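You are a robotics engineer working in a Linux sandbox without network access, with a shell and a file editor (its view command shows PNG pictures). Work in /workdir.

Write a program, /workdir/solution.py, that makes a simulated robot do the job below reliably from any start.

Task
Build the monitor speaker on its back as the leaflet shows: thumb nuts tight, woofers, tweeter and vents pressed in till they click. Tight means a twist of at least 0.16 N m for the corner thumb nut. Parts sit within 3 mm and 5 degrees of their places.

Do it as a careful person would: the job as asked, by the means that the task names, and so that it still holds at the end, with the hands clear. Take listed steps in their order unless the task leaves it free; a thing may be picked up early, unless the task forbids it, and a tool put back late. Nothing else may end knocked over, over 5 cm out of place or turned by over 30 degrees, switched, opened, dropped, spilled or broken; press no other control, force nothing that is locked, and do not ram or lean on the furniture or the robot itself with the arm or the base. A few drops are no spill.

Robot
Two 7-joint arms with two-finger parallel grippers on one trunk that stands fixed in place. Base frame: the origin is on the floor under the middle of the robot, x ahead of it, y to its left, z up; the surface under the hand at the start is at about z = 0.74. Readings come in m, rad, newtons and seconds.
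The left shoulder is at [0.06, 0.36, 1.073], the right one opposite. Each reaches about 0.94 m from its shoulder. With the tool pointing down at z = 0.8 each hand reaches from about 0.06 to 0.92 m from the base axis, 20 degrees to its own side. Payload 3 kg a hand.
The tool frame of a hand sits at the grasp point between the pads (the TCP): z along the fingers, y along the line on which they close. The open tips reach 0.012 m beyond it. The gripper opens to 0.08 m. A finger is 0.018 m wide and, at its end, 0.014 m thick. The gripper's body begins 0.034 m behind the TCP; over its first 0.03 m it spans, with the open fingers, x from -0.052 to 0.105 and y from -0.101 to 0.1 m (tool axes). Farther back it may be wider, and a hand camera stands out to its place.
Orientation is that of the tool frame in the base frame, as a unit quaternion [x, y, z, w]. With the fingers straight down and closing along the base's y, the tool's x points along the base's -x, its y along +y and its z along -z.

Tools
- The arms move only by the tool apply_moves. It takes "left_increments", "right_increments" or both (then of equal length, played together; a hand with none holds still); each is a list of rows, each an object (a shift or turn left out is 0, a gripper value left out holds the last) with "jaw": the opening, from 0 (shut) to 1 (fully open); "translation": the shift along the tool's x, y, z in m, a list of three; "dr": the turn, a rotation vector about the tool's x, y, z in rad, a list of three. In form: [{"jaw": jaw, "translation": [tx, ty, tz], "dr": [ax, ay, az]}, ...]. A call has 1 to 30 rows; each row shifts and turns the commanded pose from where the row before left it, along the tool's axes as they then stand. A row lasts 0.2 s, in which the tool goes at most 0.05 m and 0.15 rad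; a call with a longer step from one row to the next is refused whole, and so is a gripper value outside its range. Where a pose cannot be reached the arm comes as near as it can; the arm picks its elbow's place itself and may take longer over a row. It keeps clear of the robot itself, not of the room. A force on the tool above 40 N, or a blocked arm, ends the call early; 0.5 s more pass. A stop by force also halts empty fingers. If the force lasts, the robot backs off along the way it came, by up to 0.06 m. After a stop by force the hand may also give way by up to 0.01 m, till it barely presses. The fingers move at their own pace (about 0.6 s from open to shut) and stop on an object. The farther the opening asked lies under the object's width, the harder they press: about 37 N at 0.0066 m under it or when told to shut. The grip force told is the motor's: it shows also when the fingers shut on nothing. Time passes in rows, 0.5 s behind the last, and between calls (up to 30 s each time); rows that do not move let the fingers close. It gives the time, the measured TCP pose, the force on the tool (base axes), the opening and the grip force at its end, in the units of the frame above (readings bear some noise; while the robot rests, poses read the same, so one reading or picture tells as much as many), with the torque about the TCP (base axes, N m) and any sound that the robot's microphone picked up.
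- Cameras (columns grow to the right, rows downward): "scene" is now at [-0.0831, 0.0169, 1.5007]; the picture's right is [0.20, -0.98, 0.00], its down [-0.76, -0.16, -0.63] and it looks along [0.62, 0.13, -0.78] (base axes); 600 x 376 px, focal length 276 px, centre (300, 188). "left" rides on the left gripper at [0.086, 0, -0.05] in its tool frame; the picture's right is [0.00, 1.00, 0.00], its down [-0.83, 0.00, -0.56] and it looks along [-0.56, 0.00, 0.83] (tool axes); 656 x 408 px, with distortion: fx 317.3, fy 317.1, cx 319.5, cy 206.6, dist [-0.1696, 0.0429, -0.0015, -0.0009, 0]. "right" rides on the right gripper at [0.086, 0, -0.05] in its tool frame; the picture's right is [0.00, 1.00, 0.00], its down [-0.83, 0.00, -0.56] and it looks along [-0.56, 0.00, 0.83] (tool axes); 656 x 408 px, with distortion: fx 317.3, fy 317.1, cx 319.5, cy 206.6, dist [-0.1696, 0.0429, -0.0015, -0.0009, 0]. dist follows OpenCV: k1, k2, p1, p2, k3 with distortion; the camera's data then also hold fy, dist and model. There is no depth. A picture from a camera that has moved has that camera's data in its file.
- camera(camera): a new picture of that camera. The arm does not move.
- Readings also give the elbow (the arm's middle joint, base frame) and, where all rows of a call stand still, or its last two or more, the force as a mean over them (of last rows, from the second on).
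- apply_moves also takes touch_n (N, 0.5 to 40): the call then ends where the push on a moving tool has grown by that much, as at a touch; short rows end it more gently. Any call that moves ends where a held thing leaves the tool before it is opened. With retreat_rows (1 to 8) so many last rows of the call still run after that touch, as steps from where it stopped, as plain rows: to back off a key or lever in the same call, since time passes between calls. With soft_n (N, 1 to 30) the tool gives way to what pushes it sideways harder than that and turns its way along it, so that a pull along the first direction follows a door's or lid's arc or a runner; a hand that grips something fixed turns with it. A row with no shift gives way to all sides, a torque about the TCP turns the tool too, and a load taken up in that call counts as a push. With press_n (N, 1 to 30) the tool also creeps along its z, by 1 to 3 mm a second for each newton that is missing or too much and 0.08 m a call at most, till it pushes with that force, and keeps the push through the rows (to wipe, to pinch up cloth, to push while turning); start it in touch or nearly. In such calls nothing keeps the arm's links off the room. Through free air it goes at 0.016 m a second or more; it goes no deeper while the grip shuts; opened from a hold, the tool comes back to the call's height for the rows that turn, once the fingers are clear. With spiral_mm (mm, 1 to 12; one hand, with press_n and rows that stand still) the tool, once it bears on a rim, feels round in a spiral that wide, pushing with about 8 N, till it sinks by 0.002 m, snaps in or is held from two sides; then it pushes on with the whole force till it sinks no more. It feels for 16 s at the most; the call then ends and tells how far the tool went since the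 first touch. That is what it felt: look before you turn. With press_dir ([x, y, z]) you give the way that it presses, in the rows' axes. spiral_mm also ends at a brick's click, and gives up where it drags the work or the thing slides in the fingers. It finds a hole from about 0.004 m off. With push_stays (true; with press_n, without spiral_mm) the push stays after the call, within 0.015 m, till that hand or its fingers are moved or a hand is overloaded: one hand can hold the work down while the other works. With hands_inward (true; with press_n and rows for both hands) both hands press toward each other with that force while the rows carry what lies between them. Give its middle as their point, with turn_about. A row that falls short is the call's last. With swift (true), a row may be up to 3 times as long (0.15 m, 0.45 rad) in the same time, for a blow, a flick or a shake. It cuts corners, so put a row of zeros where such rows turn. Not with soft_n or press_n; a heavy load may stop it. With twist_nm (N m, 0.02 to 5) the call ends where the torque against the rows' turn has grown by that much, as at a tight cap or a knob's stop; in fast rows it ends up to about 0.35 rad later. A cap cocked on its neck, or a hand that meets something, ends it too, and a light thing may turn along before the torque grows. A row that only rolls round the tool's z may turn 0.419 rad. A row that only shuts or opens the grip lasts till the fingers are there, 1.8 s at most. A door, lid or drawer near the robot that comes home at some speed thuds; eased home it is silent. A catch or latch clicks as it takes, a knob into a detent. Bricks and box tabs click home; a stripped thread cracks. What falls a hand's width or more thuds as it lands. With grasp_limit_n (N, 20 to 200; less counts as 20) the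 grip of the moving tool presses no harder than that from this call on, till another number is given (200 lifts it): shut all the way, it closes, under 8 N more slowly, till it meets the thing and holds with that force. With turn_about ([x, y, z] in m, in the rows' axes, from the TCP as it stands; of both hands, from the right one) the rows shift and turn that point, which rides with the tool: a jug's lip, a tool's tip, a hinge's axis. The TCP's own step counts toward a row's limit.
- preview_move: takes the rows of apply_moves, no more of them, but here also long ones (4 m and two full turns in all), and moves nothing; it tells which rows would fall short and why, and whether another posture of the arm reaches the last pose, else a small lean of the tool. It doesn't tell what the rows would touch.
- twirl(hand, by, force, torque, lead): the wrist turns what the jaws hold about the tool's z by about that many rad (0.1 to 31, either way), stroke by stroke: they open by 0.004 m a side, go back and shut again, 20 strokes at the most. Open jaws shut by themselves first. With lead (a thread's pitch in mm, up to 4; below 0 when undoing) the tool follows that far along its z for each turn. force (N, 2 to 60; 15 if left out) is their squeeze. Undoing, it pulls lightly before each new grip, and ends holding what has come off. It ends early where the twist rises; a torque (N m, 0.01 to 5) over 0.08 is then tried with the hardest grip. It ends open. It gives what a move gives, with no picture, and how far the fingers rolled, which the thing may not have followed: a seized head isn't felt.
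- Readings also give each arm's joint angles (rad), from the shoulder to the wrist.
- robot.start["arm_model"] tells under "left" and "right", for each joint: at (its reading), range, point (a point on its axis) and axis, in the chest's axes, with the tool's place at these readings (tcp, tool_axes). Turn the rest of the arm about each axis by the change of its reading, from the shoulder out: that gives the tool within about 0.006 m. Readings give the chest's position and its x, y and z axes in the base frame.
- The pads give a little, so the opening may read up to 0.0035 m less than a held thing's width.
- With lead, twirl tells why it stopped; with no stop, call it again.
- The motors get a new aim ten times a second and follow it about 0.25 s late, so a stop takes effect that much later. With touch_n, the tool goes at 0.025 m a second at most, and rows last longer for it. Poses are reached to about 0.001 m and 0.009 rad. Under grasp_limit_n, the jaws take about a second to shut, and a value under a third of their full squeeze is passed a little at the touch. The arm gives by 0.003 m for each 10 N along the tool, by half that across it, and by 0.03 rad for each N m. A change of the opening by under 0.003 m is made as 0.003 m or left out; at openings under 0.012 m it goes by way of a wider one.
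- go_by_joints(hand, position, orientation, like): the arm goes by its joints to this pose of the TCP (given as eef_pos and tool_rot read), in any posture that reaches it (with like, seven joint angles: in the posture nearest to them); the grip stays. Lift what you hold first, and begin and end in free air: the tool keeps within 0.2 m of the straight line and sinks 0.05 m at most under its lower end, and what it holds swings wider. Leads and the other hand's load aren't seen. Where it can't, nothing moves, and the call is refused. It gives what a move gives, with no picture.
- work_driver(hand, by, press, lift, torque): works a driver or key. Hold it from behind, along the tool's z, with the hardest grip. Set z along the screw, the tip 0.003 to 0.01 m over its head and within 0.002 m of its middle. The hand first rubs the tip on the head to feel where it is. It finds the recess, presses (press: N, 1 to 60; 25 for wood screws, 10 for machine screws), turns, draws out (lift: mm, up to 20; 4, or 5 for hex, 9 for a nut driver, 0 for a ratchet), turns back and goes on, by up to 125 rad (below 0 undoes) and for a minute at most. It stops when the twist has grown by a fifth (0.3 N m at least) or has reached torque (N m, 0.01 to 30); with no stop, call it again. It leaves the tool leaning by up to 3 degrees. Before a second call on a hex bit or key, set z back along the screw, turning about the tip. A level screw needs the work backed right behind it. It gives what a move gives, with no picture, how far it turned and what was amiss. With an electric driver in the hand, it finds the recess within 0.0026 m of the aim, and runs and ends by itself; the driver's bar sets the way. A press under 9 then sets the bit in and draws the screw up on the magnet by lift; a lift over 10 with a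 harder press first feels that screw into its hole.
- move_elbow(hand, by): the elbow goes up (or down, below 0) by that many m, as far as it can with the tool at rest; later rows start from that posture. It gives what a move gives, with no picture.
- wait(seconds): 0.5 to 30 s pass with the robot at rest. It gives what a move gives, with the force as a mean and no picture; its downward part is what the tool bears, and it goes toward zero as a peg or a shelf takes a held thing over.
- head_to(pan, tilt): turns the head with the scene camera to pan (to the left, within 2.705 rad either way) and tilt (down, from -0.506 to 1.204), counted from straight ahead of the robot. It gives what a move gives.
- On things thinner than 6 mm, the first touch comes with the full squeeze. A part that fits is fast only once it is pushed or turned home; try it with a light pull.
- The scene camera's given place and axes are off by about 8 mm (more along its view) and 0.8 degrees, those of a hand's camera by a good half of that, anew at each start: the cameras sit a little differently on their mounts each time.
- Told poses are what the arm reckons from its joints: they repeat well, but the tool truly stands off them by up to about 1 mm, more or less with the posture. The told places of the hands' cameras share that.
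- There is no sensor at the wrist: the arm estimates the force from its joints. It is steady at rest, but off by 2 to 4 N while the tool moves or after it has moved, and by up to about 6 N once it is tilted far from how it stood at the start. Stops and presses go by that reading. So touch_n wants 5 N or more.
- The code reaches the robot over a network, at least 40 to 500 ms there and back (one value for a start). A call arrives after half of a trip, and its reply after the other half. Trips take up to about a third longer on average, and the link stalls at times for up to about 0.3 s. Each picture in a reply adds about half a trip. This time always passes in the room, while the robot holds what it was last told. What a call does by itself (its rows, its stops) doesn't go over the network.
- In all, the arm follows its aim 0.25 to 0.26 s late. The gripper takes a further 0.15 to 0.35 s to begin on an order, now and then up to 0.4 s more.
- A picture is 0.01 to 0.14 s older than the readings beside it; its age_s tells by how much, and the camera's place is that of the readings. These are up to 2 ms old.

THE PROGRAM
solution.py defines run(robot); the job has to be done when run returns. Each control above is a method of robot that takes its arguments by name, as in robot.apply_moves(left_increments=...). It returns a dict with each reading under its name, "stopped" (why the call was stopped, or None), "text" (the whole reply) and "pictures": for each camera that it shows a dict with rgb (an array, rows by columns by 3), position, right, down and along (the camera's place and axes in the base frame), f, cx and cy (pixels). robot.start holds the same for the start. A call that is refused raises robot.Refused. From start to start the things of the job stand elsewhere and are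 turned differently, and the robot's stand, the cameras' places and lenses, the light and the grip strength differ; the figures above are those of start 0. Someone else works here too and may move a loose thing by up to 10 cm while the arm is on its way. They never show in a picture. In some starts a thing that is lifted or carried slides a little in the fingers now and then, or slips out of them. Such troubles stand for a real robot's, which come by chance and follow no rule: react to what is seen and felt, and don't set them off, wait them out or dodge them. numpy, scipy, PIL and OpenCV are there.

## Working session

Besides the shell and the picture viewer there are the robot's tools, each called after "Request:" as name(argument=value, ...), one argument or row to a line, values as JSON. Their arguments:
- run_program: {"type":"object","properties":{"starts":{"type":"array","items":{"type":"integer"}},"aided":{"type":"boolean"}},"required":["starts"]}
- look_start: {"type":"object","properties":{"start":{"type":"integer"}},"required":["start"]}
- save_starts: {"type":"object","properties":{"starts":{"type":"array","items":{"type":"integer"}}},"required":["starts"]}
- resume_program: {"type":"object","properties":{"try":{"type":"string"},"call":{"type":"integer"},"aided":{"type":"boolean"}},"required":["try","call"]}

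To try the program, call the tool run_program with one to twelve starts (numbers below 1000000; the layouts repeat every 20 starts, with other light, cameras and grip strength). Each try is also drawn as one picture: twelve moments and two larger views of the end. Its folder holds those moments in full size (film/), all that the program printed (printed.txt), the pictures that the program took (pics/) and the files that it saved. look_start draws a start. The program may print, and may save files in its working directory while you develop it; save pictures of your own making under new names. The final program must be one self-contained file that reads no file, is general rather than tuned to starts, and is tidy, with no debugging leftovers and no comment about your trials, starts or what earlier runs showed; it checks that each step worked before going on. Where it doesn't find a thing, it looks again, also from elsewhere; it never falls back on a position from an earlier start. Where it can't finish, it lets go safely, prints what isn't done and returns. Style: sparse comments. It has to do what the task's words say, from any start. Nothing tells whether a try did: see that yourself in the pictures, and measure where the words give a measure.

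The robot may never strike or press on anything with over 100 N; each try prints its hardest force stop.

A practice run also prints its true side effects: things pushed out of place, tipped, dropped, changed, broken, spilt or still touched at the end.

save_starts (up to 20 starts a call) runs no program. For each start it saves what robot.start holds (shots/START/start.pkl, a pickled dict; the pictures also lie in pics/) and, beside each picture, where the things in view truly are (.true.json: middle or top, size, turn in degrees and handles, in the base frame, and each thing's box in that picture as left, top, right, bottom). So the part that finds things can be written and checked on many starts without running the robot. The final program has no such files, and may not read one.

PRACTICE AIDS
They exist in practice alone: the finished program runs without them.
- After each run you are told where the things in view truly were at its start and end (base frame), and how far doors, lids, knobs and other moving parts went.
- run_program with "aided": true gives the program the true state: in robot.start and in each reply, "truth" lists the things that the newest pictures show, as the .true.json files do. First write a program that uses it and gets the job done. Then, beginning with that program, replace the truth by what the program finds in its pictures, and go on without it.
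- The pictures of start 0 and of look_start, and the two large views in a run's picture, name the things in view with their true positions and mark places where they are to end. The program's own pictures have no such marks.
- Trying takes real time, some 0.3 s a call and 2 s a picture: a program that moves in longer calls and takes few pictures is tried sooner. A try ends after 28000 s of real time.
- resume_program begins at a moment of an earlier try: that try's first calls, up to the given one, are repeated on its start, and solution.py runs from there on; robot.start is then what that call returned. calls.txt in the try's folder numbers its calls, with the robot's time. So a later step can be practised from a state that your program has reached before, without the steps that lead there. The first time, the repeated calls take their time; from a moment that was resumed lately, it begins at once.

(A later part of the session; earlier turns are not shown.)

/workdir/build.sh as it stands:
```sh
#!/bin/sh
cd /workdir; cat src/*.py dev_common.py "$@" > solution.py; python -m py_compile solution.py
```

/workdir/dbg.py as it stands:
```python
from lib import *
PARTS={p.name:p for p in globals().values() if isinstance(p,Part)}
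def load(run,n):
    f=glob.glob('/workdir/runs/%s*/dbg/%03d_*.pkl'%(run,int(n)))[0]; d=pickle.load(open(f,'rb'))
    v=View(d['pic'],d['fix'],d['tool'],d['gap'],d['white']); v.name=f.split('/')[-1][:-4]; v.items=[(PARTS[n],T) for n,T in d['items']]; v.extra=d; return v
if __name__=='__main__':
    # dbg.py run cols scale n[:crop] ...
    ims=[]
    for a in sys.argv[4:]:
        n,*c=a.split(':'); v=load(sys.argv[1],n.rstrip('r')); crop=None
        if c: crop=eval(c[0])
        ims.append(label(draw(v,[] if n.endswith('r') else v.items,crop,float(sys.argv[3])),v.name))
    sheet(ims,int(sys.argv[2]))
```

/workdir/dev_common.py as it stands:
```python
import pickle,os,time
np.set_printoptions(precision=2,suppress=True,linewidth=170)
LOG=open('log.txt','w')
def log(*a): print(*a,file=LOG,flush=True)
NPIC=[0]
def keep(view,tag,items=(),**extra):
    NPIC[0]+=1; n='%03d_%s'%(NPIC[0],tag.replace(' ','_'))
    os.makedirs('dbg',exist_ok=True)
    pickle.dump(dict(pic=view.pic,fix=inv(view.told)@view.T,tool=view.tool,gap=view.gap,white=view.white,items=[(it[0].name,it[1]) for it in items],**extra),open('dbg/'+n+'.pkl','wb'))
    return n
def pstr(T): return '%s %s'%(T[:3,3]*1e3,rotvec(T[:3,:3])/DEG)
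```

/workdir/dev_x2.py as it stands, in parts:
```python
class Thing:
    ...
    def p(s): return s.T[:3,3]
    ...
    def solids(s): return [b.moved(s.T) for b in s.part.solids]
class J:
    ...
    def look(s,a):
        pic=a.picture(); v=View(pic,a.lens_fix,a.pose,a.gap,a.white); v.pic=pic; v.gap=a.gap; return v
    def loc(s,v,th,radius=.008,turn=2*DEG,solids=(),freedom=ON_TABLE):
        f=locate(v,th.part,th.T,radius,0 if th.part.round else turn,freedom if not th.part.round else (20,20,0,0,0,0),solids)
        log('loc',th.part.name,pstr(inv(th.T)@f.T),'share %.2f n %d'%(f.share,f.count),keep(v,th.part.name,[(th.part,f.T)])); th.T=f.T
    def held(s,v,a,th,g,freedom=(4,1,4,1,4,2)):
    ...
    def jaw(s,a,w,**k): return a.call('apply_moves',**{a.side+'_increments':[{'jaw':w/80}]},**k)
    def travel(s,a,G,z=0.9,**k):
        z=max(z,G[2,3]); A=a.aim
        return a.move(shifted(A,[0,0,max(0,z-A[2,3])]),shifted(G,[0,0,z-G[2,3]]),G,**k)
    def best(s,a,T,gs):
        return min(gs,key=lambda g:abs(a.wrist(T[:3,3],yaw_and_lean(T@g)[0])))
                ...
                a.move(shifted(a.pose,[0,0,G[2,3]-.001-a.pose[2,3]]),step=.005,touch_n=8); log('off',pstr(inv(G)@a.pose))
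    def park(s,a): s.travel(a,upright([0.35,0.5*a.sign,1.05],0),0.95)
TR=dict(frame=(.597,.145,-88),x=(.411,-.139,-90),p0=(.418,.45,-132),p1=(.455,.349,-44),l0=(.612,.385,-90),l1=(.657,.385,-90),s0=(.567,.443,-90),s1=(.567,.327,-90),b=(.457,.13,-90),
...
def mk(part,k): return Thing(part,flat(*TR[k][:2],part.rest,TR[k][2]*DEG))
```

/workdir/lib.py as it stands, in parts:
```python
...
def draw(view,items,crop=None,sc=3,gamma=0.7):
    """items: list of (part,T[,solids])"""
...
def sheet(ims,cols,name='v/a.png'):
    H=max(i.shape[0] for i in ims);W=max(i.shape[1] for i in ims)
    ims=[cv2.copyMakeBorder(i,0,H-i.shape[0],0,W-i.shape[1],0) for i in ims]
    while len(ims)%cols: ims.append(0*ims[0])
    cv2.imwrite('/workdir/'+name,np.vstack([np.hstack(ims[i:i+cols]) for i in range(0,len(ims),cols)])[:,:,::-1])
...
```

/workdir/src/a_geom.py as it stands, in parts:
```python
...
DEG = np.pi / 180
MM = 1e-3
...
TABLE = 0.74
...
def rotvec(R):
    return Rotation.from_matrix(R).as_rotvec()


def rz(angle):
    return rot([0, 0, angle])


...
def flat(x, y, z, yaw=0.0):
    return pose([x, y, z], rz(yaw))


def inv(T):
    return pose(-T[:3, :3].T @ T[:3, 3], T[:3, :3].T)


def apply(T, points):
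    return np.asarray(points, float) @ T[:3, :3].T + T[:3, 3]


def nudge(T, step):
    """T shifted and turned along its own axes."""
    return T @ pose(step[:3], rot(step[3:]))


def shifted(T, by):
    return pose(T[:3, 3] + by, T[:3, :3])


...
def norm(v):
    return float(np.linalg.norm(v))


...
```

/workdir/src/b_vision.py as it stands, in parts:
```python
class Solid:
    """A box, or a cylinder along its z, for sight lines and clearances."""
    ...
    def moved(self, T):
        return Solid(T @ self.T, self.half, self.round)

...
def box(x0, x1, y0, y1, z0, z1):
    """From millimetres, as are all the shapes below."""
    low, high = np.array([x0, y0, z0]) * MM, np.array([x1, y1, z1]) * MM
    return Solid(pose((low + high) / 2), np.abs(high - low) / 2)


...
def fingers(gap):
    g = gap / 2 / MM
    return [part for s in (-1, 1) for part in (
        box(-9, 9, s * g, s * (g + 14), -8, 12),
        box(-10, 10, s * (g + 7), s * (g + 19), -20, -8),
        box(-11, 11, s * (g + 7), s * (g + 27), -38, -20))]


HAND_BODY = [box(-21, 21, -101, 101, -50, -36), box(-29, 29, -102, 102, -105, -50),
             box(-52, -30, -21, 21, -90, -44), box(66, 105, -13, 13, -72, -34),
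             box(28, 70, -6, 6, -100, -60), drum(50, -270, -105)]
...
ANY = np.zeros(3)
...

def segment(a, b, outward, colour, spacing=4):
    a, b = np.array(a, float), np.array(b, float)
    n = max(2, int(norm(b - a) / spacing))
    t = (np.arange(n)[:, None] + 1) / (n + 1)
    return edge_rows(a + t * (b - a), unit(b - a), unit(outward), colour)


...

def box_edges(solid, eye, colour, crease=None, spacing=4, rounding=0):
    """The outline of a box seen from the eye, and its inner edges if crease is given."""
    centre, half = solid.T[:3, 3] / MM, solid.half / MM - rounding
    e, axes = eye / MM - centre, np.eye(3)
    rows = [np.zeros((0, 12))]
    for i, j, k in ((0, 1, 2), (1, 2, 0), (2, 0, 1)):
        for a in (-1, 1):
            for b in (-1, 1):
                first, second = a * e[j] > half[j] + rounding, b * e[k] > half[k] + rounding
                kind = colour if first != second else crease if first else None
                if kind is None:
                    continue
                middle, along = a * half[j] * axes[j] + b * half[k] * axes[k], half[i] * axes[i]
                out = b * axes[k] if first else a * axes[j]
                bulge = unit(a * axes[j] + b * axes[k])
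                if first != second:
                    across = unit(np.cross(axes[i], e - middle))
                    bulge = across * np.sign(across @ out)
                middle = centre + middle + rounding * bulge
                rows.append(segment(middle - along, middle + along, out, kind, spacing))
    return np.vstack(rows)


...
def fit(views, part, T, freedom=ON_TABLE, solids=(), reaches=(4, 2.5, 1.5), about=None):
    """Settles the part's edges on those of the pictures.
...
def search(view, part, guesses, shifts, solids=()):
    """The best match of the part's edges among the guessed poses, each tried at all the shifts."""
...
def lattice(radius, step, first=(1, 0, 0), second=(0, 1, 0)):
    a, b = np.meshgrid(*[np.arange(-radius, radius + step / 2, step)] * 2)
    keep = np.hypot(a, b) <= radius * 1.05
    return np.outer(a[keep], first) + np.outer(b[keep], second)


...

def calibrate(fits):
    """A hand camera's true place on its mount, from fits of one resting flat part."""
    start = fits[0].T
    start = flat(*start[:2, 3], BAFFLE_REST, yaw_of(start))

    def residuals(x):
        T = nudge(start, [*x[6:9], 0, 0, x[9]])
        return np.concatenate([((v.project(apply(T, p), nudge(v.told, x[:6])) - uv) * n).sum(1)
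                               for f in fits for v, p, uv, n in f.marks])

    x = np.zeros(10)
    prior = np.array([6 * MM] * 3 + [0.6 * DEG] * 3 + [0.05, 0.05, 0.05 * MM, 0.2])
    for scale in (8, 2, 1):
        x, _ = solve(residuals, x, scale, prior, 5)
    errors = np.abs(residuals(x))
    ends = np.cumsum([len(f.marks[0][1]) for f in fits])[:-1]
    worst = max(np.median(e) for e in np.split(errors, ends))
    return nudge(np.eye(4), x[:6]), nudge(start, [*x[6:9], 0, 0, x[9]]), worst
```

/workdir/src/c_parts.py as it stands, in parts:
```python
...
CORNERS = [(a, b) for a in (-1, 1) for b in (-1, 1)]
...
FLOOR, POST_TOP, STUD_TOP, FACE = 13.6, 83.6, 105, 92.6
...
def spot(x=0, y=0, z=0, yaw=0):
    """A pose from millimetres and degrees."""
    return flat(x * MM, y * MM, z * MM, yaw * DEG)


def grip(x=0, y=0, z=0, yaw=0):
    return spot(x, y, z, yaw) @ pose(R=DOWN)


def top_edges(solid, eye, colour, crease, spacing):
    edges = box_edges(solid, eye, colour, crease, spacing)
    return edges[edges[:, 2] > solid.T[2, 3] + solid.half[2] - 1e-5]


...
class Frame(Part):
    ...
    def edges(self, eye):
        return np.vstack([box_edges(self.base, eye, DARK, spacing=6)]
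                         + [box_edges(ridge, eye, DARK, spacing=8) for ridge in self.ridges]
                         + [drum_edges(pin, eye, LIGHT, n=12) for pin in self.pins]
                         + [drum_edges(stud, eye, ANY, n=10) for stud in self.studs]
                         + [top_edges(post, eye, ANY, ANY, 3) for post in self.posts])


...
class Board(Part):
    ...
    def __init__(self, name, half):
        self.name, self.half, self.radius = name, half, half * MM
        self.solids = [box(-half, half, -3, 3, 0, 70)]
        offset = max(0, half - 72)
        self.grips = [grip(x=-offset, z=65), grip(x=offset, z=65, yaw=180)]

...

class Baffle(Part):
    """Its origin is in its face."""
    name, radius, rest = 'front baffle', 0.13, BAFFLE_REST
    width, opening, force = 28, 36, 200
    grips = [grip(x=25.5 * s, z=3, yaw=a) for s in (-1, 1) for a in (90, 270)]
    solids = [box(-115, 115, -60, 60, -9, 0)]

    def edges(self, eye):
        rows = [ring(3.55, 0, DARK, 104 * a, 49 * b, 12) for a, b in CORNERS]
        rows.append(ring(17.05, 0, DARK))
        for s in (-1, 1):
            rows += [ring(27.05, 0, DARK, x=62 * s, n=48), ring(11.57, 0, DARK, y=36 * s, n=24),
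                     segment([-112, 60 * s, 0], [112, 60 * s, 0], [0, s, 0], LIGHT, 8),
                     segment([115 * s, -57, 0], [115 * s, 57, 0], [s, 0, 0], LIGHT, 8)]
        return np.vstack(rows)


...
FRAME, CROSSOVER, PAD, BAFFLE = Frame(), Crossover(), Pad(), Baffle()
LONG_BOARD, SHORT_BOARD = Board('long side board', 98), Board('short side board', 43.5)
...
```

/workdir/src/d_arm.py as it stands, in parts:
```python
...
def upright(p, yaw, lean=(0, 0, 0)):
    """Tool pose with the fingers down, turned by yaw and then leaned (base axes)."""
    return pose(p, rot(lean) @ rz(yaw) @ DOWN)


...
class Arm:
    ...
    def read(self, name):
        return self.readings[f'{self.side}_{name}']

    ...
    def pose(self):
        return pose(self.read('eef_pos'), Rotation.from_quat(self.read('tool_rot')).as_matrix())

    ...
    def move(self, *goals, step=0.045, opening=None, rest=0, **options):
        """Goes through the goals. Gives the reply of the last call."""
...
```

```bash
cd /workdir && cat runs/010_start0/log.txt | cut -c1-250 | grep -v "apply_moves . {} .*N $" | head -70; python dbg.py 010 2 1 1 2 4 6 8 10
```

```text
loc long side board [-3.97 -0.    0.  ] [0.   0.   0.19] share 0.86 n 138 001_long_side_board
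  #6 apply_moves l {'touch_n': 8} [655.3 415.5 815.5] [-0.3 -1.2  1.3] gap 24.5 0N 
  #7 apply_moves l {'grasp_limit_n': 200} [655.3 415.5 815.5] [ 0.  -1.2  1.6] gap 5.4 37N 
held long side board [-1.82 -1.39 -0.28] [-0.48  2.46  0.54] share 0.62 n 46 002_held
held long side board [-0.46 -0.26 -0.3 ] [ 0.71 -0.67 -0.21] share 0.71 n 52 003_held
loc frame [-1.12 -0.59  0.  ] [0.   0.   0.13] share 0.59 n 172 004_frame
goal [545.1  169.63 820.45]
  #14 apply_moves l {'touch_n': 6} [545.5 169.5 867.6] [-0.8  1.9  1.6] gap 5.4 37N stopped in row 8 (left hand): TOUCH
off [ -1.16   0.78 -47.13] [-0.31  0.23 -0.46]
  #15 apply_moves l {'press_n': 6} [544.8 169.5 862.6] [-4.5  0.8  4. ] gap 5.4 37N 
off [ -1.02   0.04 -42.14] [-0.15  0.24 -0.14]
  #16 apply_moves l {'touch_n': 8} [545.3 167.8 851.6] [-0.5  1.   1.5] gap 5.4 36N stopped in row 5 (left hand): TOUCH
off [ -2.51   0.36 -31.11] [-0.23  0.48 -0.22]
  #17 apply_moves l {'press_n': 6} [543.8 168.4 847.1] [-1.2 -2.2  3.2] gap 5.4 37N 
off [ -1.73  -1.15 -26.63] [-0.31  0.23 -0.3 ]
  #18 apply_moves l {'touch_n': 8} [545.  168.8 845.7] [-0.8  0.   2.2] gap 5.4 37N stopped in row 2 (left hand): TOUCH
off [ -1.37   0.06 -25.23] [-0.3   0.07 -0.22]
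  #19 apply_moves l {'press_n': 6} [543.6 168.7 845.6] [-2.7 -1.3  7.7] gap 5.4 38N 
off [ -1.39  -1.34 -25.14] [ 0.1   0.16 -0.22]
  #20 apply_moves l {'touch_n': 8} [544.1 168.7 845.7] [-1.4  0.3  3.3] gap 5.4 37N stopped in row 2 (left hand): TOUCH
off [ -1.42  -0.84 -25.24] [ 0.18  0.25 -0.22]
loc short side board [ 0.14 -0.25  0.  ] [0.   0.   0.25] share 0.80 n 82 005_short_side_board
  #26 apply_moves l {'touch_n': 8} [567.6 444.  815. ] [-1.2  1.7  2.5] gap 24.5 0N 
  #27 apply_moves l {'grasp_limit_n': 200} [567.6 444.  815.1] [-1.2  1.7  2.7] gap 5.4 37N 
held short side board [0.27 1.22 0.06] [-0.27  0.53 -0.5 ] share 0.85 n 50 006_held
held short side board [0.14 0.54 0.05] [-0.21 -0.39  0.15] share 0.88 n 53 007_held
loc frame [ 1.4  -1.62  0.  ] [0.   0.   1.08] share 0.33 n 72 008_frame
goal [599.86  36.89 820.82]
  #34 apply_moves l {'touch_n': 6} [600.3  36.5 888.2] [-0.6  1.   2.4] gap 5.4 37N stopped in row 3 (left hand): TOUCH
off [ -0.11  -0.89 -67.38] [-0.28 -0.49  0.22]
  #35 apply_moves l {'press_n': 6} [600.2  37.1 884.1] [-0.9  0.   2.2] gap 5.4 37N 
off [ -0.07  -0.26 -63.28] [-0.29 -0.03 -0.12]
  #36 apply_moves l {'touch_n': 8} [599.3  36.2 821.3] [-2.  -2.8  6.1] gap 5.4 36N 
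off [ 0.6  -0.66 -0.47] [-0.4  -0.38 -0.  ]
loc short side board [-2.29  0.21  0.  ] [0.   0.   0.03] share 0.62 n 63 009_short_side_board
  #42 apply_moves l {'touch_n': 8} [567.9 329.2 813.4] [-0.5 -0.1  1.4] gap 24.1 0N 
  #43 apply_moves l {'grasp_limit_n': 200} [567.7 329.7 813.6] [ 0.5 -0.8  1.2] gap 5.4 38N 
held short side board [2.64 1.03 0.06] [-1.31  1.63  0.06] share 0.57 n 34 010_held
held short side board [-2.34 -0.38 -0.14] [1.56 0.59 0.11] share 0.81 n 48 011_held
loc frame [ 1.09 -0.49  0.  ] [0.   0.   1.24] share 0.73 n 148 012_frame
goal [584.3  243.94 819.13]
  #50 apply_moves l {'touch_n': 6} [584.  242.4 890.3] [-5.1 -0.8  6.2] gap 5.4 37N stopped in row 4 (left hand): TOUCH
off [ -2.33  -1.   -71.14] [ 0.1  -1.    0.57]
  #51 apply_moves l {'press_n': 6} [583.7 242.5 891.2] [-6.9  1.2  7.2] gap 5.4 37N 
off [ -2.07  -0.87 -72.05] [-0.17 -0.33  0.23]
  #52 apply_moves l {'press_n': 6} [583.4 242.7 891.7] [-6.3  0.2  5.6] gap 5.4 37N 
off [ -1.81  -0.64 -72.56] [ 0.06 -0.32  0.11]
  #53 apply_moves l {'press_n': 6} [583.4 242.9 892.3] [-6.8 -1.3  7.7] gap 5.4 37N 
off [ -1.85  -0.44 -73.16] [-0.05 -0.32  0.11]
loc front baffle [ 0.13 -0.29  0.  ] [0.   0.   0.39] share 0.99 n 306 013_front_baffle
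  #59 apply_moves l {'touch_n': 8} [456.2 156.1 763.6] [-0.3  2.1  2.6] gap 36.4 0N 
  #60 apply_moves l {'grasp_limit_n': 200} [456.2 156.2 763.7] [-0.3  1.5  2.6] gap 25.2 37N 
held front baffle [ 0.49  2.2  -0.04] [-0.01  0.11 -0.  ] share 0.95 n 175 014_held
held front baffle [-0.23 -0.22  0.01] [-0.04  0.14  0.08] share 0.95 n 176 015_held
loc frame [ 0.81 -1.67  0.  ] [ 0.    0.   -1.16] share 0.35 n 67 016_frame
loc frame [-0.53 -0.33  0.  ] [ 0.    0.   -0.15] share 0.50 n 77 017_frame
goal [589.81 164.36 833.26]
  #68 apply_moves l {} [592.3 158.5 888.2] [-2.2  0.   0.8] gap 26.2 37N stops so far: 1, the hardest at 44 N | stopped in row 6 (left hand): the force on the tool passed its limit at 44 N (the readings are from after the stop); the commanded pose is
  #69 apply_moves l {'touch_n': 6} [592.4 157.9 886.7] [-2.  -1.4 -1.7] gap 26.2 37N stops so far: 1, the hardest at 44 N | stopped in row 2 (left hand): TOUCH
off [ -2.4   -6.56 -53.43] [ 0.91 -0.86  0.12]
  #70 apply_moves l {'press_n': 6} [592.8 157.5 886. ] [-3.2 -3.2  4.7] gap 26.2 37N stops so far: 1, the hardest at 44 N
off [ -2.77  -6.99 -52.73] [ 0.79 -0.63  0.12]
  #71 apply_moves l {'press_n': 6} [592.7 157.6 886. ] [-2.5 -3.6  4.2] gap 25.8 37N stops so far: 1, the hardest at 44 N
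off [ -2.68  -6.88 -52.73] [ 0.9  -0.75  0.12]
  #72 apply_moves l {'press_n': 6} [592.7 157.6 885.9] [-3.2 -6.1  3. ] gap 25.8 37N stops so far: 1, the hardest at 44 N
off [ -2.68  -6.88 -52.63] [ 0.91 -0.86  0.  ]
  #73 apply_moves l {} [592.7 157.6 886. ] [-2.2 -0.4  2.1] gap 34.0 0N stops so far: 1, the hardest at 44 N
  #74 apply_moves l {} [593.2 159.6 985.5] [-2.2 -0.2  0.9] gap 34.0 0N stops so far: 1, the hardest at 44 N
loc front baffle [ 3.89  1.31 -1.62] [ 3.65  1.61 -0.15] share 0.09 n 29 018_front_baffle
  #76 apply_moves l {} [ 349.3  501.3 1050. ] [ 1.5 -0.7  2.1] gap 34.0 0N stops so far: 1, the hardest at 44 N
```

View /workdir/v/a.png

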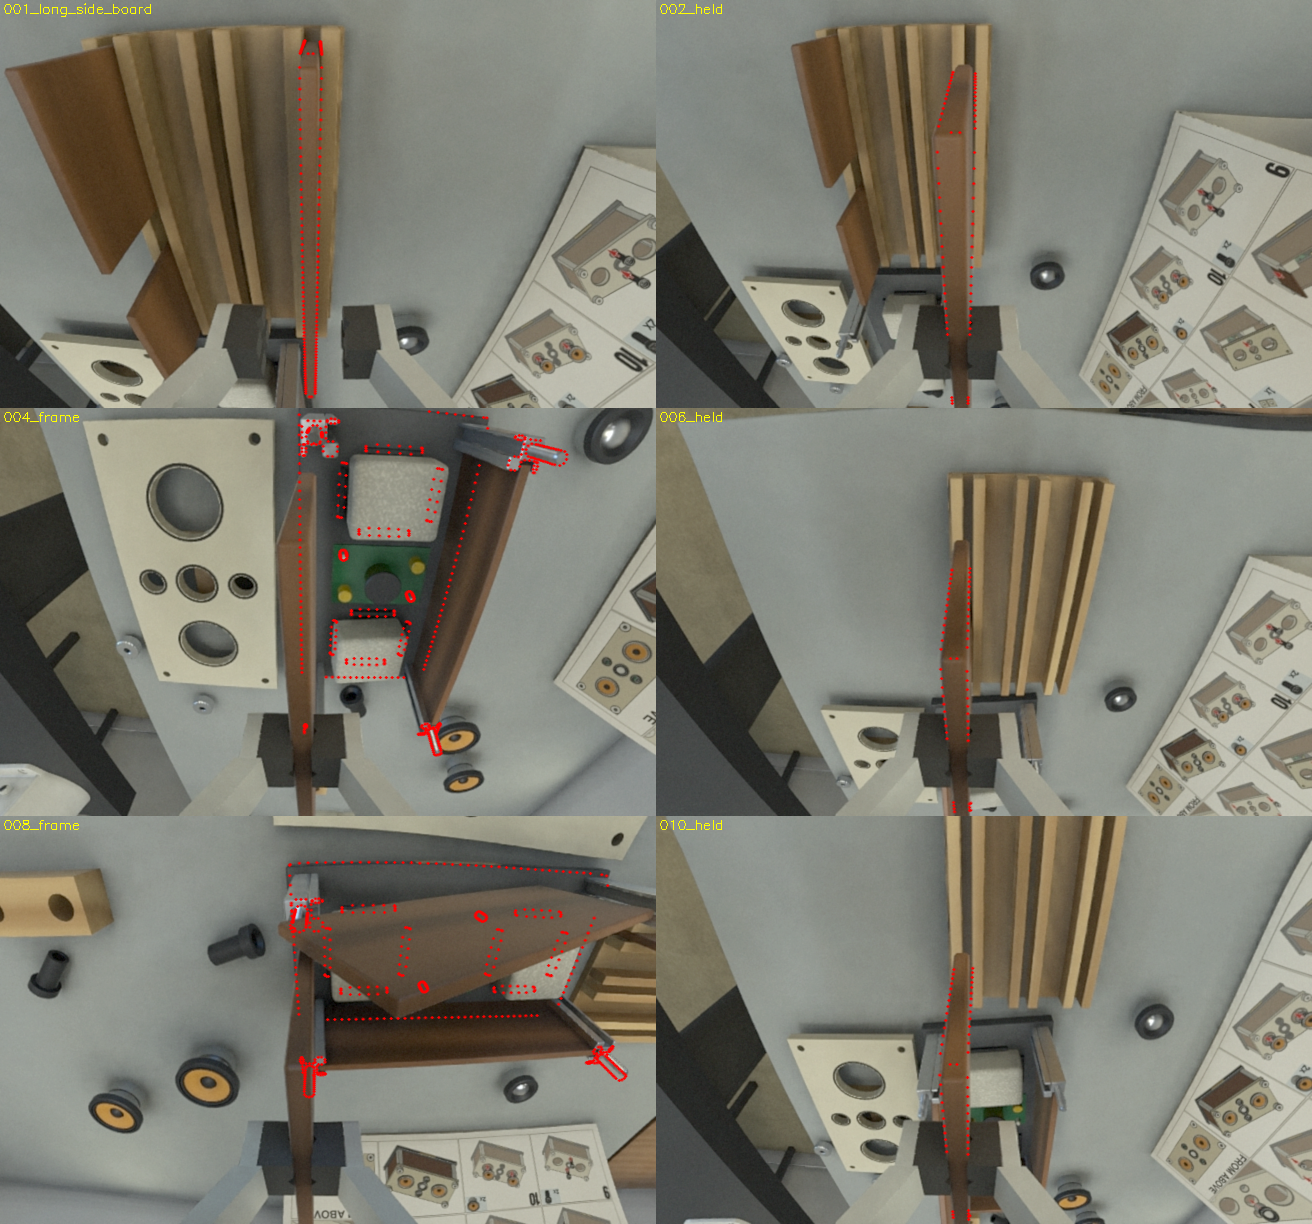

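```bash
cd /workdir && python - <<'EOF'
s=open('src/b_vision.py').read()
s=s.replace('''def segment(a, b, outward, colour, spacing=4):
    a, b = np.array(a, float), np.array(b, float)
    n = max(2, int(norm(b - a) / spacing))''','''def segment(a, b, outward, colour, spacing=4, least=2):
    a, b = np.array(a, float), np.array(b, float)
    n = max(least, int(norm(b - a) / spacing))''')
s=s.replace("spacing=4, rounding=0):","spacing=4, rounding=0, least=2):").replace("out, kind, spacing))","out, kind, spacing, least))")
s=s.replace('''def calibrate(fits):''','''def locate_held(view, part, T, freedom, slide, pivot):
    """Finds a part in the fingers that may have slid and pivoted that far from the pose T."""
    tool, step = view.tool, max(0.35 * MM, slide / 12)
    pivots = np.linspace(-pivot, pivot, 2 * int(pivot * min(part.radius, 0.06) / step / 2) + 1) if pivot else [0]
    guesses = [nudge(tool, [0, 0, 0, 0, a, 0]) @ inv(tool) @ T for a in pivots]
    T = search(view, part, guesses, lattice(slide, step, tool[:3, 0], tool[:3, 2]))
    return fit([view], part, T, freedom, about=tool)


def calibrate(fits):''')
open('src/b_vision.py','w').write(s)
EOF
cat > t_b1.py <<'EOF'
from dbg import *
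BROWN=np.array([0.0,0.5,0.5])
class HB(Board):
    def __init__(s,half,t=3,r=1): 
        Board.__init__(s,'b',half); s.r=r; s.full=box(-half,half,-t,t,0,70); s.solids=[box(-half+.5,half-.5,-2.5,2.5,.5,69.5)]
    def edges(s,eye): return box_edges(s.full,eye,BROWN,ANY,5,s.r,7)
ims=[]
for run,n,half,x,z in (('009',17,98,29.5,65),('009',18,98,29.5,65),('010',2,98,30.5,67.5),('010',3,98,30.5,67.5),('010',6,43.5,1,67.1),('010',7,43.5,1,67.1),('010',10,43.5,2.7,65.6),('010',11,43.5,2.7,65.6)):
    v=load(run,n); g=grip(x=x,z=z,yaw=180); T=v.tool@inv(g); P=HB(half)
    f=fit([v],P,T,(3,1,3,1,2,1),reaches=(6,4,2.5,1.5),about=v.tool)
    f2=locate_held(v,P,T,(3,1,3,1,2,1),5*MM,4*DEG)
    for q in(f,f2):
        D=inv(v.tool)@q.T@g; print(run,n,D[:3,3]*1e3,rotvec(D[:3,:3])/DEG,'%.2f'%q.share,'corner',apply(inv(v.tool)@q.T,np.array([half,0,0])*MM)*1e3,q.spread*1e3)
    ims.append(draw(v,[(P,f.T)],(270,30,370,408),1.6))
sheet(ims,8)
EOF
python t_b1.py
```

```text
009 17 [-0.03  0.6   1.46] [-1.02  0.62 -0.65] 0.64 corner [69.18  0.97 65.7 ] [0.12 0.06 0.39 0.92 1.83 0.78]
009 17 [-0.17  0.26  3.54] [-1.33  1.82 -0.35] 0.71 corner [70.36  1.31 66.32] [0.12 0.06 0.46 1.07 4.19 1.03]
009 18 [ 1.06  0.72 -4.04] [-0.18 -0.61 -0.47] 0.59 corner [68.86  0.36 61.69] [0.12 0.05 0.37 0.9  1.37 0.9 ]
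009 18 [ 5.05 -0.37  1.55] [0.57 1.37 0.09] 0.50 corner [75.09 -0.9  64.89] [0.1  0.04 0.38 0.93 1.41 0.75]
010 2 [-0.45  0.1   3.64] [-1.38  1.6  -0.06] 0.69 corner [68.92  1.62 69.21] [0.12 0.04 0.44 0.84 3.96 0.82]
010 2 [-0.72  0.17  2.87] [-1.3   0.51 -0.22] 0.74 corner [67.37  1.44 69.76] [0.13 0.04 0.4  0.8  3.39 0.69]
010 3 [-0.6   0.06  1.74] [ 0.09 -1.7  -0.34] 0.57 corner [64.87 -0.44 71.21] [0.14 0.06 0.52 1.38 4.59 0.93]
010 3 [ 0.26 -0.    3.01] [-0.87  0.19 -0.16] 0.56 corner [67.99  0.82 70.27] [0.13 0.05 0.52 1.41 4.79 0.82]
010 6 [-0.04  0.49 -0.43] [-0.58 -0.79 -0.66] 0.58 corner [41.53  0.7  67.24] [0.37 0.06 0.55 1.03 3.43 0.96]
010 6 [-1.03  0.35  1.04] [-0.71 -0.31 -0.62] 0.63 corner [41.11  0.73 68.36] [0.39 0.06 0.54 1.02 3.45 0.95]
010 7 [-1.63  0.82  0.82] [ 0.31 -2.08 -0.34] 0.65 corner [38.41  0.21 69.42] [0.36 0.05 0.53 1.08 3.48 0.96]
010 7 [-2.19  0.84  1.04] [ 0.49 -2.63 -0.43] 0.73 corner [37.18 -0.05 70.02] [0.36 0.05 0.51 0.99 3.42 0.91]
010 10 [-2.63  0.27  3.2 ] [ 0.4   0.72 -0.28] 0.69 corner [38.99 -0.39 68.28] [0.34 0.05 0.48 1.03 3.18 0.86]
010 10 [-2.93  0.23  3.63] [ 0.4   0.88 -0.27] 0.72 corner [38.87 -0.41 68.6 ] [0.35 0.05 0.47 1.05 3.2  0.87]
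010 11 [ 1.16  0.14 -0.04] [1.53 1.18 0.01] 0.56 corner [43.3  -1.59 64.69] [0.4  0.06 0.59 1.69 4.29 1.42]
010 11 [-0.17  0.22  0.56] [ 0.06  0.2  -0.01] 0.57 corner [40.87  0.14 66.01] [0.43 0.07 0.59 1.37 4.11 1.31]
```

View /workdir/v/a.png

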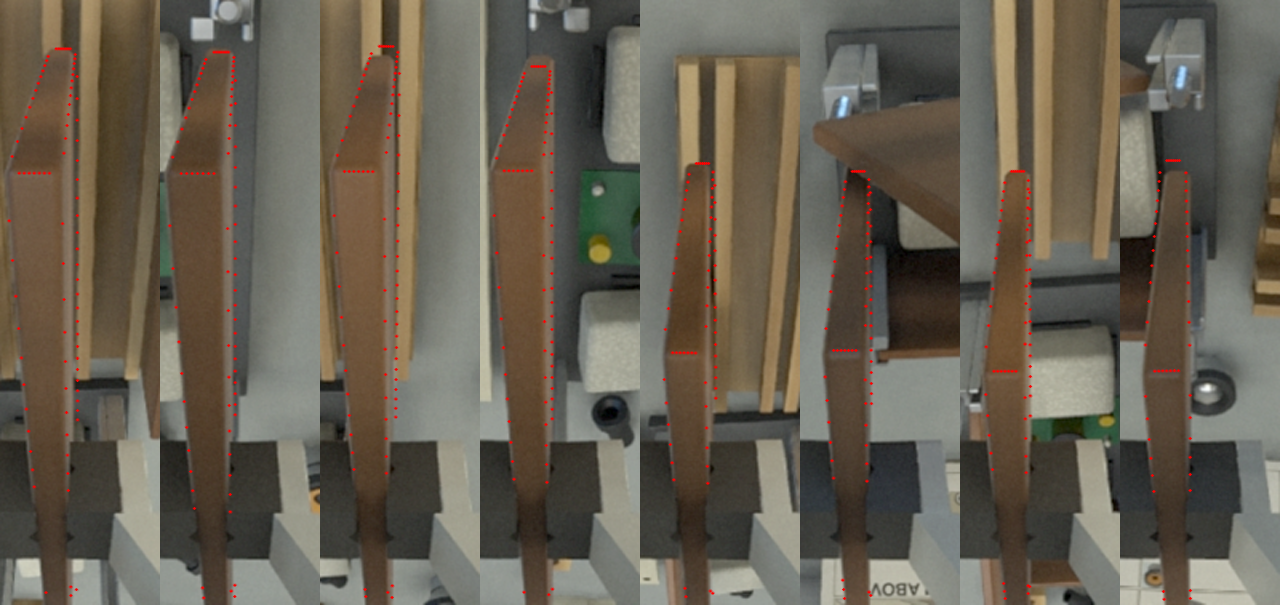

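```bash
cd /workdir && cat > t_reach.py <<'EOF'
from lib import *
import json
SL,SR=np.array([.06,.36]),np.array([.06,-.36])
for n in range(20):
    th={}
    for f in glob.glob(f'shots/{n}/pics/*.true.json'):
        for t in json.load(open(f))['things']: th[(t['name'],tuple(t['centre']))]=t
    th=list(th.values()); fr=[t for t in th if t['name']=='speaker frame'][0]; F=flat(*fr['centre'][:2],0,fr['yaw']*DEG)
    d=lambda p:'%d/%d'%(norm(p[:2]-SL)*100+.5,norm(p[:2]-SR)*100+.5)
    s=lambda L:' '.join(d(apply(F,np.array([x,y,0])*MM)) for x,y in L)
    o=lambda nm:' '.join(d(np.array(t['centre'])) for t in th if t['name']==nm)
    print(n,'yaw',int(fr['yaw']),'| C',s([(0,0)]),'| S',s([(104,0),(-104,0)]),'| N',s([(104*a,49*b) for a,b in CORNERS]),'| rack',o('long side board'),'| bf',o('front baffle'),'| x',o('crossover board'),'| t',o('tweeter'),'| v',o('bass vent'),'| p',o('damping pad'))
EOF
python t_reach.py
```

```text
0 yaw -88 | C 58/74 | S 63/67 54/81 | N 50/78 59/84 59/63 67/71 | rack 55/93 60/95 | bf 46/63 | x 61/41 | t 69/92 | v 66/64 78/59 | p 37/89 40/81
1 yaw -92 | C 61/74 | S 66/67 58/81 | N 54/78 63/84 62/63 70/71 | rack 51/90 55/94 | bf 46/63 | x 59/54 | t 87/70 | v 84/62 78/52 | p 36/90 35/81
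2 yaw -87 | C 55/59 | S 62/53 49/66 | N 45/63 53/70 59/49 65/57 | rack 41/78 46/80 | bf 44/48 | x 58/32 | t 67/46 | v 62/41 84/42 | p 56/79 29/71
3 yaw -4 | C 68/68 | S 77/76 59/60 | N 62/57 56/63 79/74 75/79 | rack 58/88 63/91 | bf 53/51 | x 66/39 | t 72/30 | v 54/36 83/68 | p 43/67 60/75
4 yaw 173 | C 65/69 | S 56/62 75/77 | N 74/80 77/74 54/65 58/58 | rack 51/83 55/86 | bf 48/50 | x 69/41 | t 71/32 | v 61/32 63/52 | p 65/89 36/65
5 yaw -87 | C 62/80 | S 66/74 59/87 | N 54/84 64/91 62/70 71/78 | rack 60/99 64/102 | bf 48/70 | x 53/53 | t 73/92 | v 69/45 67/55 | p 74/102 41/85
6 yaw -90 | C 58/65 | S 64/59 53/72 | N 49/69 58/76 60/55 68/63 | rack 55/88 60/91 | bf 45/56 | x 60/36 | t 85/73 | v 54/43 82/63 | p 40/84 42/75
7 yaw 121 | C 74/69 | S 64/70 83/71 | N 85/76 81/66 67/74 62/65 | rack 61/83 65/87 | bf 53/55 | x 66/44 | t 78/54 | v 95/47 71/34 | p 34/71 47/77
8 yaw -166 | C 55/70 | S 48/61 64/79 | N 61/81 67/77 44/64 51/59 | rack 47/84 52/87 | bf 38/57 | x 63/55 | t 82/51 | v 71/53 81/41 | p 31/85 32/76
9 yaw -87 | C 62/70 | S 68/65 58/76 | N 53/73 62/80 65/60 72/69 | rack 64/94 69/96 | bf 46/61 | x 83/61 | t 81/73 | v 65/38 90/60 | p 49/93 44/84
10 yaw -153 | C 59/79 | S 52/69 67/89 | N 64/90 70/88 48/71 56/67 | rack 56/97 60/100 | bf 40/64 | x 57/45 | t 46/48 | v 65/65 62/37 | p 39/92 31/79
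11 yaw -7 | C 61/70 | S 71/78 51/64 | N 53/60 49/68 72/75 69/81 | rack 52/83 56/86 | bf 44/56 | x 58/40 | t 68/50 | v 72/38 77/29 | p 31/78 35/71
12 yaw -84 | C 63/68 | S 70/63 57/73 | N 53/70 62/77 66/59 73/68 | rack 53/85 57/88 | bf 46/54 | x 65/33 | t 60/43 | v 82/71 69/48 | p 39/82 30/70
13 yaw -89 | C 58/69 | S 63/62 54/76 | N 49/73 58/79 59/58 67/67 | rack 51/86 55/89 | bf 40/58 | x 54/44 | t 74/60 | v 69/75 71/30 | p 36/81 64/88
14 yaw -16 | C 55/72 | S 66/78 45/68 | N 46/63 45/72 66/74 66/82 | rack 52/89 56/91 | bf 38/57 | x 76/36 | t 75/65 | v 53/34 57/39 | p 35/90 38/81
15 yaw -94 | C 63/69 | S 68/62 59/76 | N 55/73 64/79 64/58 72/67 | rack 59/92 63/95 | bf 48/60 | x 96/68 | t 56/44 | v 74/60 81/60 | p 38/88 43/78
16 yaw -162 | C 63/60 | S 58/50 70/70 | N 66/71 73/69 54/52 62/49 | rack 47/77 51/80 | bf 49/42 | x 89/41 | t 65/32 | v 89/50 78/48 | p 32/65 63/82
17 yaw -90 | C 59/72 | S 64/65 56/79 | N 51/75 60/82 60/61 68/69 | rack 58/95 63/96 | bf 44/64 | x 57/49 | t 73/79 | v 59/39 81/51 | p 45/90 42/80
18 yaw -89 | C 53/75 | S 57/67 51/82 | N 46/79 55/86 53/64 62/71 | rack 55/97 60/99 | bf 39/62 | x 63/38 | t 83/66 | v 64/77 57/61 | p 36/91 34/79
19 yaw -88 | C 60/73 | S 65/67 56/80 | N 52/76 61/83 61/62 69/71 | rack 66/101 71/104 | bf 44/63 | x 74/82 | t 75/70 | v 78/43 80/76 | p 42/84 33/78
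```

```bash
cd /workdir && python - <<'EOF'
s=open('src/b_vision.py').read()
old=s[s.index('def locate_held'):s.index('def calibrate')]
new='''def locate_held(view, part, T, tool, freedom, slide, pivot, solids=()):
    """Finds a part in the fingers that may have slid and pivoted that far from the pose T."""
    step = max(1.5 * norm(view.eye - tool[:3, 3]) / view.focal[0], slide / 10)
    n = int(pivot * part.radius / step / 1.5)
    guesses = [nudge(tool, [0, 0, 0, 0, a, 0]) @ inv(tool) @ T for a in np.arange(-n, n + 1) * pivot / max(n, 1)]
    T = search(view, part, guesses, lattice(slide, step, tool[:3, 0], tool[:3, 2]), solids)
    return fit([view], part, T, freedom, solids, about=tool)


'''
open('src/b_vision.py','w').write(s.replace(old,new))
s=open('src/c_parts.py').read()
old=s[s.index("        offset = max(0, half - 72)"):s.index('class Baffle')]
new='''        self.grips = [grip(z=65), grip(z=65, yaw=180)]

    def edges(self, eye):
        return box_edges(self.solids[0], eye, ANY, ANY, 3, 1)


'''
s=s.replace(old,new)
s=s.replace('''                         + [top_edges(post, eye, ANY, ANY, 3) for post in self.posts])''','''                         + [top_edges(post, eye, ANY, ANY, 3) for post in self.posts]
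                         + [box_edges(post, eye, ANY, spacing=7) for post in self.posts])''')
open('src/c_parts.py','w').write(s)
s=open('dev_x2.py').read()
s=s.replace("keep(v,th.part.name,[(th.part,f.T)])","keep(v,th.part.name,[(th.part,f.T,solids)])")
s=s.replace("    def park(s,a)",'''    def side(s,o,a,th,g,fr,occ):
        v=s.look(o); hand=[b.moved(a.pose) for b in HAND_BODY+fingers(a.gap)]
        F=Thing(FRAME,fr.T); s.loc(v,F,.004,0,occ+hand+[b.moved(a.pose@inv(g)) for b in th.part.solids],(5,5,1,0,0,1))
        tool=F.T@inv(fr.T)@a.pose; f=locate_held(v,th.part,tool@inv(g),tool,(8,.2,8,.1,8,.1),.006,5*DEG,hand+occ+F.solids())
        log('side',pstr(inv(tool)@f.T@g),'share %.2f n %d'%(f.share,f.count),'in frame',pstr(inv(F.T)@f.T),keep(v,'side',[(th.part,f.T,hand+occ+F.solids())]))
        return inv(f.T)@tool
    def dither(s,a,G,z0,z1,amp=.0012,turn=.3*DEG,n=24):
        P=[nudge(shifted(G,[0,0,z0+(z1-z0)*k/n]),[0,amp*np.sin(k*np.pi/3),0,0,0,turn*np.sin(k*np.pi/4)]) for k in range(n+1)]
        return a.move(*P,step=.01,touch_n=8)
    def park(s,a)''')
open('dev_x2.py','w').write(s)
s=open('dev_common.py').read()
s=s.replace("items=[(it[0].name,it[1]) for it in items]","items=[(it[0].name,it[1],[(b.T,b.half,b.round) for b in (it[2] if len(it)>2 else ())]) for it in items]")
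open('dev_common.py','w').write(s)
s=open('dbg.py').read()
s=s.replace("v.items=[(PARTS[n],T) for n,T in d['items']]","v.items=[(PARTS[i[0]],i[1],[Solid(*b) for b in (i[2] if len(i)>2 else ())]) for i in d['items']]")
open('dbg.py','w').write(s)
EOF
cat > dev_r.py <<'EOF'
def run(robot):
    j=J(robot); a=j.L; o=j.R; fr=Thing(FRAME,flat(.596,.142,TABLE,-87.5*DEG))
    j.jaw(a,14); a.move(shifted(a.aim,[0,0,.06]),step=.02)
    M=[(CROSSOVER,spot(z=FLOOR)),(PAD,spot(63,z=FLOOR)),(PAD,spot(-63,z=FLOOR)),(LONG_BOARD,spot(0,49,FLOOR))]
    occ=lambda:[b.moved(fr.T@T) for p,T in M for b in p.body]
    for part,k,se,az in((LONG_BOARD,'l1',(0,-49,0),210),(SHORT_BOARD,'s0',(104,0,90),245),(SHORT_BOARD,'s1',(-104,0,90),245)):
        th=mk(part,k); g=j.best(a,th.T,th.part.grips)
        j.travel(a,shifted(th.T@g,[0,0,.04]),opening=.024); a.move(th.T@g,step=.01,touch_n=8); j.jaw(a,0,grasp_limit_n=200)
        a.move(shifted(a.aim,[0,0,.12]),step=.02)
        seat=j.best(a,fr.T,[spot(*se[:2],FLOOR,yaw=y+se[2])@g for y in(0,180)])@inv(g)
        j.travel(a,shifted(fr.T@seat@g,[0,0,.1]),.94)
        c=(fr.T@seat)[:3,3]; az*=DEG; j.travel(o,upright([c[0]+.2*np.cos(az),c[1]+.2*np.sin(az),.97],az+np.pi,rz(az+np.pi)@[0,-25*DEG,0]))
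        v=j.look(a); j.loc(v,fr,.004,1*DEG,occ()+[b.moved(a.pose@inv(g)) for b in th.part.solids])
        g=j.side(o,a,th,g,fr,occ())
        G=fr.T@seat@g; log('goal',G[:3,3]*1e3)
        a.move(shifted(G,[0,0,.073]),step=.01,touch_n=8); g=j.side(o,a,th,g,fr,occ()); G=fr.T@seat@g
        j.dither(a,G,.072,.064); g=j.side(o,a,th,g,fr,occ())
        a.move(shifted(G,[0,0,-.003]),step=.005,touch_n=8); log('off',pstr(inv(G)@a.pose)); g=j.side(o,a,th,g,fr,occ())
        M.append((part,seat))
        j.jaw(a,14); a.move(shifted(a.aim,[0,0,.06]),step=.02)
    j.park(o)
EOF
./build.sh dev_x2.py dev_r.py
```

```text
(no output)
```

Request:
resume_program(
  try="009_start0",
  call=59,
  aided=true,
)

```text
start 0: the program ran to its end; ended at 207 s after 51 calls; force stops 0; side effects: none; picture: runs/011_start0/film.png
truly, at the start (base frame, m): speaker frame middle [0.597, 0.145, 0.792], turned -88.0 degrees; crossover board middle [0.411, -0.139, 0.75], turned -90.0 degrees; damping pad middle [0.418, 0.45, 0.755], turned -132.0 degrees; damping pad middle [0.455, 0.349, 0.755], turned -44.0 degrees; long side board middle [0.612, 0.385, 0.783], turned -90.0 degrees; long side board middle [0.657, 0.385, 0.783], turned -90.0 degrees; short side board middle [0.567, 0.443, 0.783], turned -90.0 degrees; short side board middle [0.567, 0.327, 0.783], turned -90.0 degrees; front baffle middle [0.457, 0.13, 0.758], turned -90.0 degrees; corner thumb nut middle [0.552, -0.276, 0.747], turned 38.0 degrees; corner thumb nut middle [0.451, -0.292, 0.747], turned 34.0 degrees; corner thumb nut middle [0.367, 0.045, 0.747], turned 25.0 degrees; corner thumb nut middle [0.43, -0.037, 0.747], turned -29.0 degrees; tweeter middle [0.738, 0.262, 0.752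], turned 12.0 degrees; bass vent middle [0.6, -0.017, 0.751], turned -67.0 degrees; bass vent middle [0.622, -0.183, 0.751], turned 139.0 degrees
truly, at the end (base frame, m): speaker frame middle [0.596, 0.142, 0.792], turned -88.0 degrees; crossover board middle [0.597, 0.142, 0.764], turned -88.0 degrees; damping pad middle [0.595, 0.079, 0.772], turned -88.0 degrees; damping pad middle [0.595, 0.206, 0.769], turned 93.0 degrees; long side board middle [0.646, 0.144, 0.789], turned -88.0 degrees; long side board middle [0.548, 0.14, 0.789], turned -88.0 degrees; short side board middle [0.601, 0.039, 0.789], turned 3.0 degrees; short side board middle [0.592, 0.246, 0.789], turned 2.0 degrees; front baffle middle [0.457, 0.13, 0.758], turned -90.0 degrees; corner thumb nut middle [0.552, -0.276, 0.747], turned 38.0 degrees; corner thumb nut middle [0.451, -0.292, 0.747], turned 34.0 degrees; corner thumb nut middle [0.367, 0.045, 0.747], turned 25.0 degrees; corner thumb nut middle [0.43, -0.037, 0.747], turned -29.0 degrees; tweeter middle [0.738, 0.262, 0.752], turned 12.0 degrees; bass vent middle [0.6, -0.017, 0.751], turned -67.0 degrees; bass vent middle [0.622, -0.183, 0.751], turned 139.0 degrees
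```

```bash
cd /workdir && cat runs/011_start0/log.txt | cut -c1-200 | grep -v "apply_moves . {} .*N $" | grep -v grasp_lim; python dbg.py 011 2 1 2 3 11 12 20 25
```

```text
  #4 apply_moves l {'touch_n': 8} [655.4 385.4 815. ] [1.1 0.  1. ] gap 24.5 0N 
loc frame [-0.95 -0.54  0.  ] [0.   0.   0.52] share 0.63 n 117 001_frame
loc frame [1.29 0.57 0.46] [ 0.    0.   -0.43] share 0.62 n 342 002_frame
side [-0.12 -0.15  2.83] [ 0.05 -0.36 -0.1 ] share 0.59 n 100 in frame [  1.09 -49.33 110.37] [-0.04  0.12 -0.17] 003_side
goal [546.62 140.45 821.43]
  #11 apply_moves l {'touch_n': 8} [546.5 140.  894. ] [-0.9  1.4  1.6] gap 5.4 37N 
loc frame [1.29 0.69 0.36] [ 0.    0.   -0.21] share 0.66 n 309 004_frame
side [ 0.12 -0.25 -0.9 ] [ 0.15 -0.37 -0.03] share 0.63 n 125 in frame [ -0.03 -49.69  87.07] [-0.26  0.32  0.35] 005_side
  #13 apply_moves l {'touch_n': 8} [546.5 139.8 884.6] [-0.6  0.5  2.6] gap 5.4 37N 
loc frame [1.16 0.72 0.29] [ 0.    0.   -0.06] share 0.68 n 304 006_frame
side [-0.04 -0.08 -0.22] [0.16 0.18 0.13] share 0.62 n 113 in frame [ -0.27 -49.5   77.89] [-0.01  0.73  0.14] 007_side
  #15 apply_moves l {'touch_n': 8} [547.1 140.4 821. ] [-1.   1.4  2. ] gap 5.4 37N stopped in row 14 (left hand): TOUCH
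off [ 0.03  0.23 -0.47] [-0.14  0.23 -0.02]
loc frame [ 1.32  5.59 -2.61] [ 0.    0.   -0.46] share 0.62 n 192 008_frame
side [-4.38 -0.07  0.86] [ 0.07 -1.99  0.04] share 0.54 n 69 in frame [  6.21 -49.04  13.37] [-0.09 -1.58 -0.15] 009_side
  #20 apply_moves l {'touch_n': 8} [565.9 443.2 814.7] [-1.5  1.1  2.4] gap 24.5 0N 
loc frame [ 0.74 -0.73  0.  ] [ 0.    0.   -0.11] share 0.70 n 255 010_frame
loc frame [-1.04  1.61 -0.62] [ 0.    0.   -0.41] share 0.59 n 236 011_frame
side [ 1.92 -0.01  1.54] [-0.06 -0.67  0.03] share 0.71 n 93 in frame [103.72  -0.89 111.26] [ 0.58 -0.3  90.27] 012_side
goal [601.94  38.4  820.12]
  #27 apply_moves l {'touch_n': 8} [601.7  38.4 892.5] [-0.6  0.7  2.8] gap 5.4 37N 
loc frame [-1.21  1.31  0.56] [ 0.    0.   -0.35] share 0.59 n 212 013_frame
side [-0.32  0.03  1.6 ] [ 0.05 -1.33 -0.01] share 0.67 n 86 in frame [103.93   1.58  84.35] [ 1.05 -1.   90.39] 014_side
  #29 apply_moves l {'touch_n': 8} [601.7  37.5 886.1] [-0.9  2.4  1.2] gap 5.4 37N 
loc frame [-1.5   1.55 -0.01] [ 0.   0.  -0.4] share 0.60 n 232 015_frame
side [-0.67  0.07 -0.37] [-0.04  1.82  0.03] share 0.67 n 76 in frame [104.14  -1.58  78.41] [-1.04  1.92 90.47] 016_side
  #31 apply_moves l {'touch_n': 8} [601.1  38.  821.7] [-3.  -0.2  3.4] gap 5.4 37N stopped in row 14 (left hand): TOUCH
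off [ 0.6  -0.32  0.05] [-0.27 -0.17 -0.4 ]
loc frame [-1.99  1.65  0.15] [ 0.    0.   -0.39] share 0.68 n 113 017_frame
side [-1.1  -0.03 -0.2 ] [ 0.03  2.11 -0.  ] share 0.49 n 23 in frame [103.96  -3.26  14.32] [-2.73  3.18 90.33] 018_side
  #36 apply_moves l {'touch_n': 8} [569.3 328.1 813.6] [-2.7  2.5  1.9] gap 24.1 0N 
loc frame [0.04 1.74 0.  ] [ 0.    0.   -0.01] share 0.66 n 175 019_frame
loc frame [ 0.27  0.25 -0.6 ] [ 0.    0.   -0.22] share 0.63 n 250 020_frame
side [ 0.53 -0.02  0.12] [-0.04 -0.34  0.1 ] share 0.64 n 84 in frame [-104.88   -0.58  113.58] [ 0.12 -0.05 89.75] 021_side
goal [591.74 246.11 818.72]
  #43 apply_moves l {'touch_n': 8} [593.3 246.5 892. ] [-0.9  1.5  1.3] gap 5.4 37N 
loc frame [ 0.2   0.14 -0.63] [ 0.    0.   -0.22] share 0.63 n 232 022_frame
side [ 0.56  0.01 -0.03] [-0.09 -0.1   0.09] share 0.67 n 87 in frame [-104.48    1.25   86.91] [ 0.27 -0.06 89.66] 023_side
  #45 apply_moves l {'touch_n': 8} [593.8 247.  889.6] [-1.8  1.5  4.4] gap 5.4 37N stopped in row 16 (left hand): TOUCH
loc frame [ 0.26  0.02 -0.79] [ 0.    0.   -0.22] share 0.67 n 247 024_frame
side [ 0.33 -0.03 -0.43] [-0.02 -0.25  0.08] share 0.64 n 81 in frame [-104.82    1.35   84.95] [ 0.13 -0.06 89.57] 025_side
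  #47 apply_moves l {'touch_n': 8} [594.1 247.2 889.4] [-1.2 -0.9  0.4] gap 5.4 37N stopped in row 2 (left hand): TOUCH
off [ -1.31   0.81 -70.73] [ 0.09 -0.09  0.12]
loc frame [ 0.2   0.97 -0.62] [ 0.    0.   -0.26] share 0.55 n 201 026_frame
side [ 0.69 -0.06  0.53] [-0.   -0.24  0.07] share 0.62 n 78 in frame [-104.8     1.5    84.22] [ 0.4  -0.51 89.74] 027_side
```

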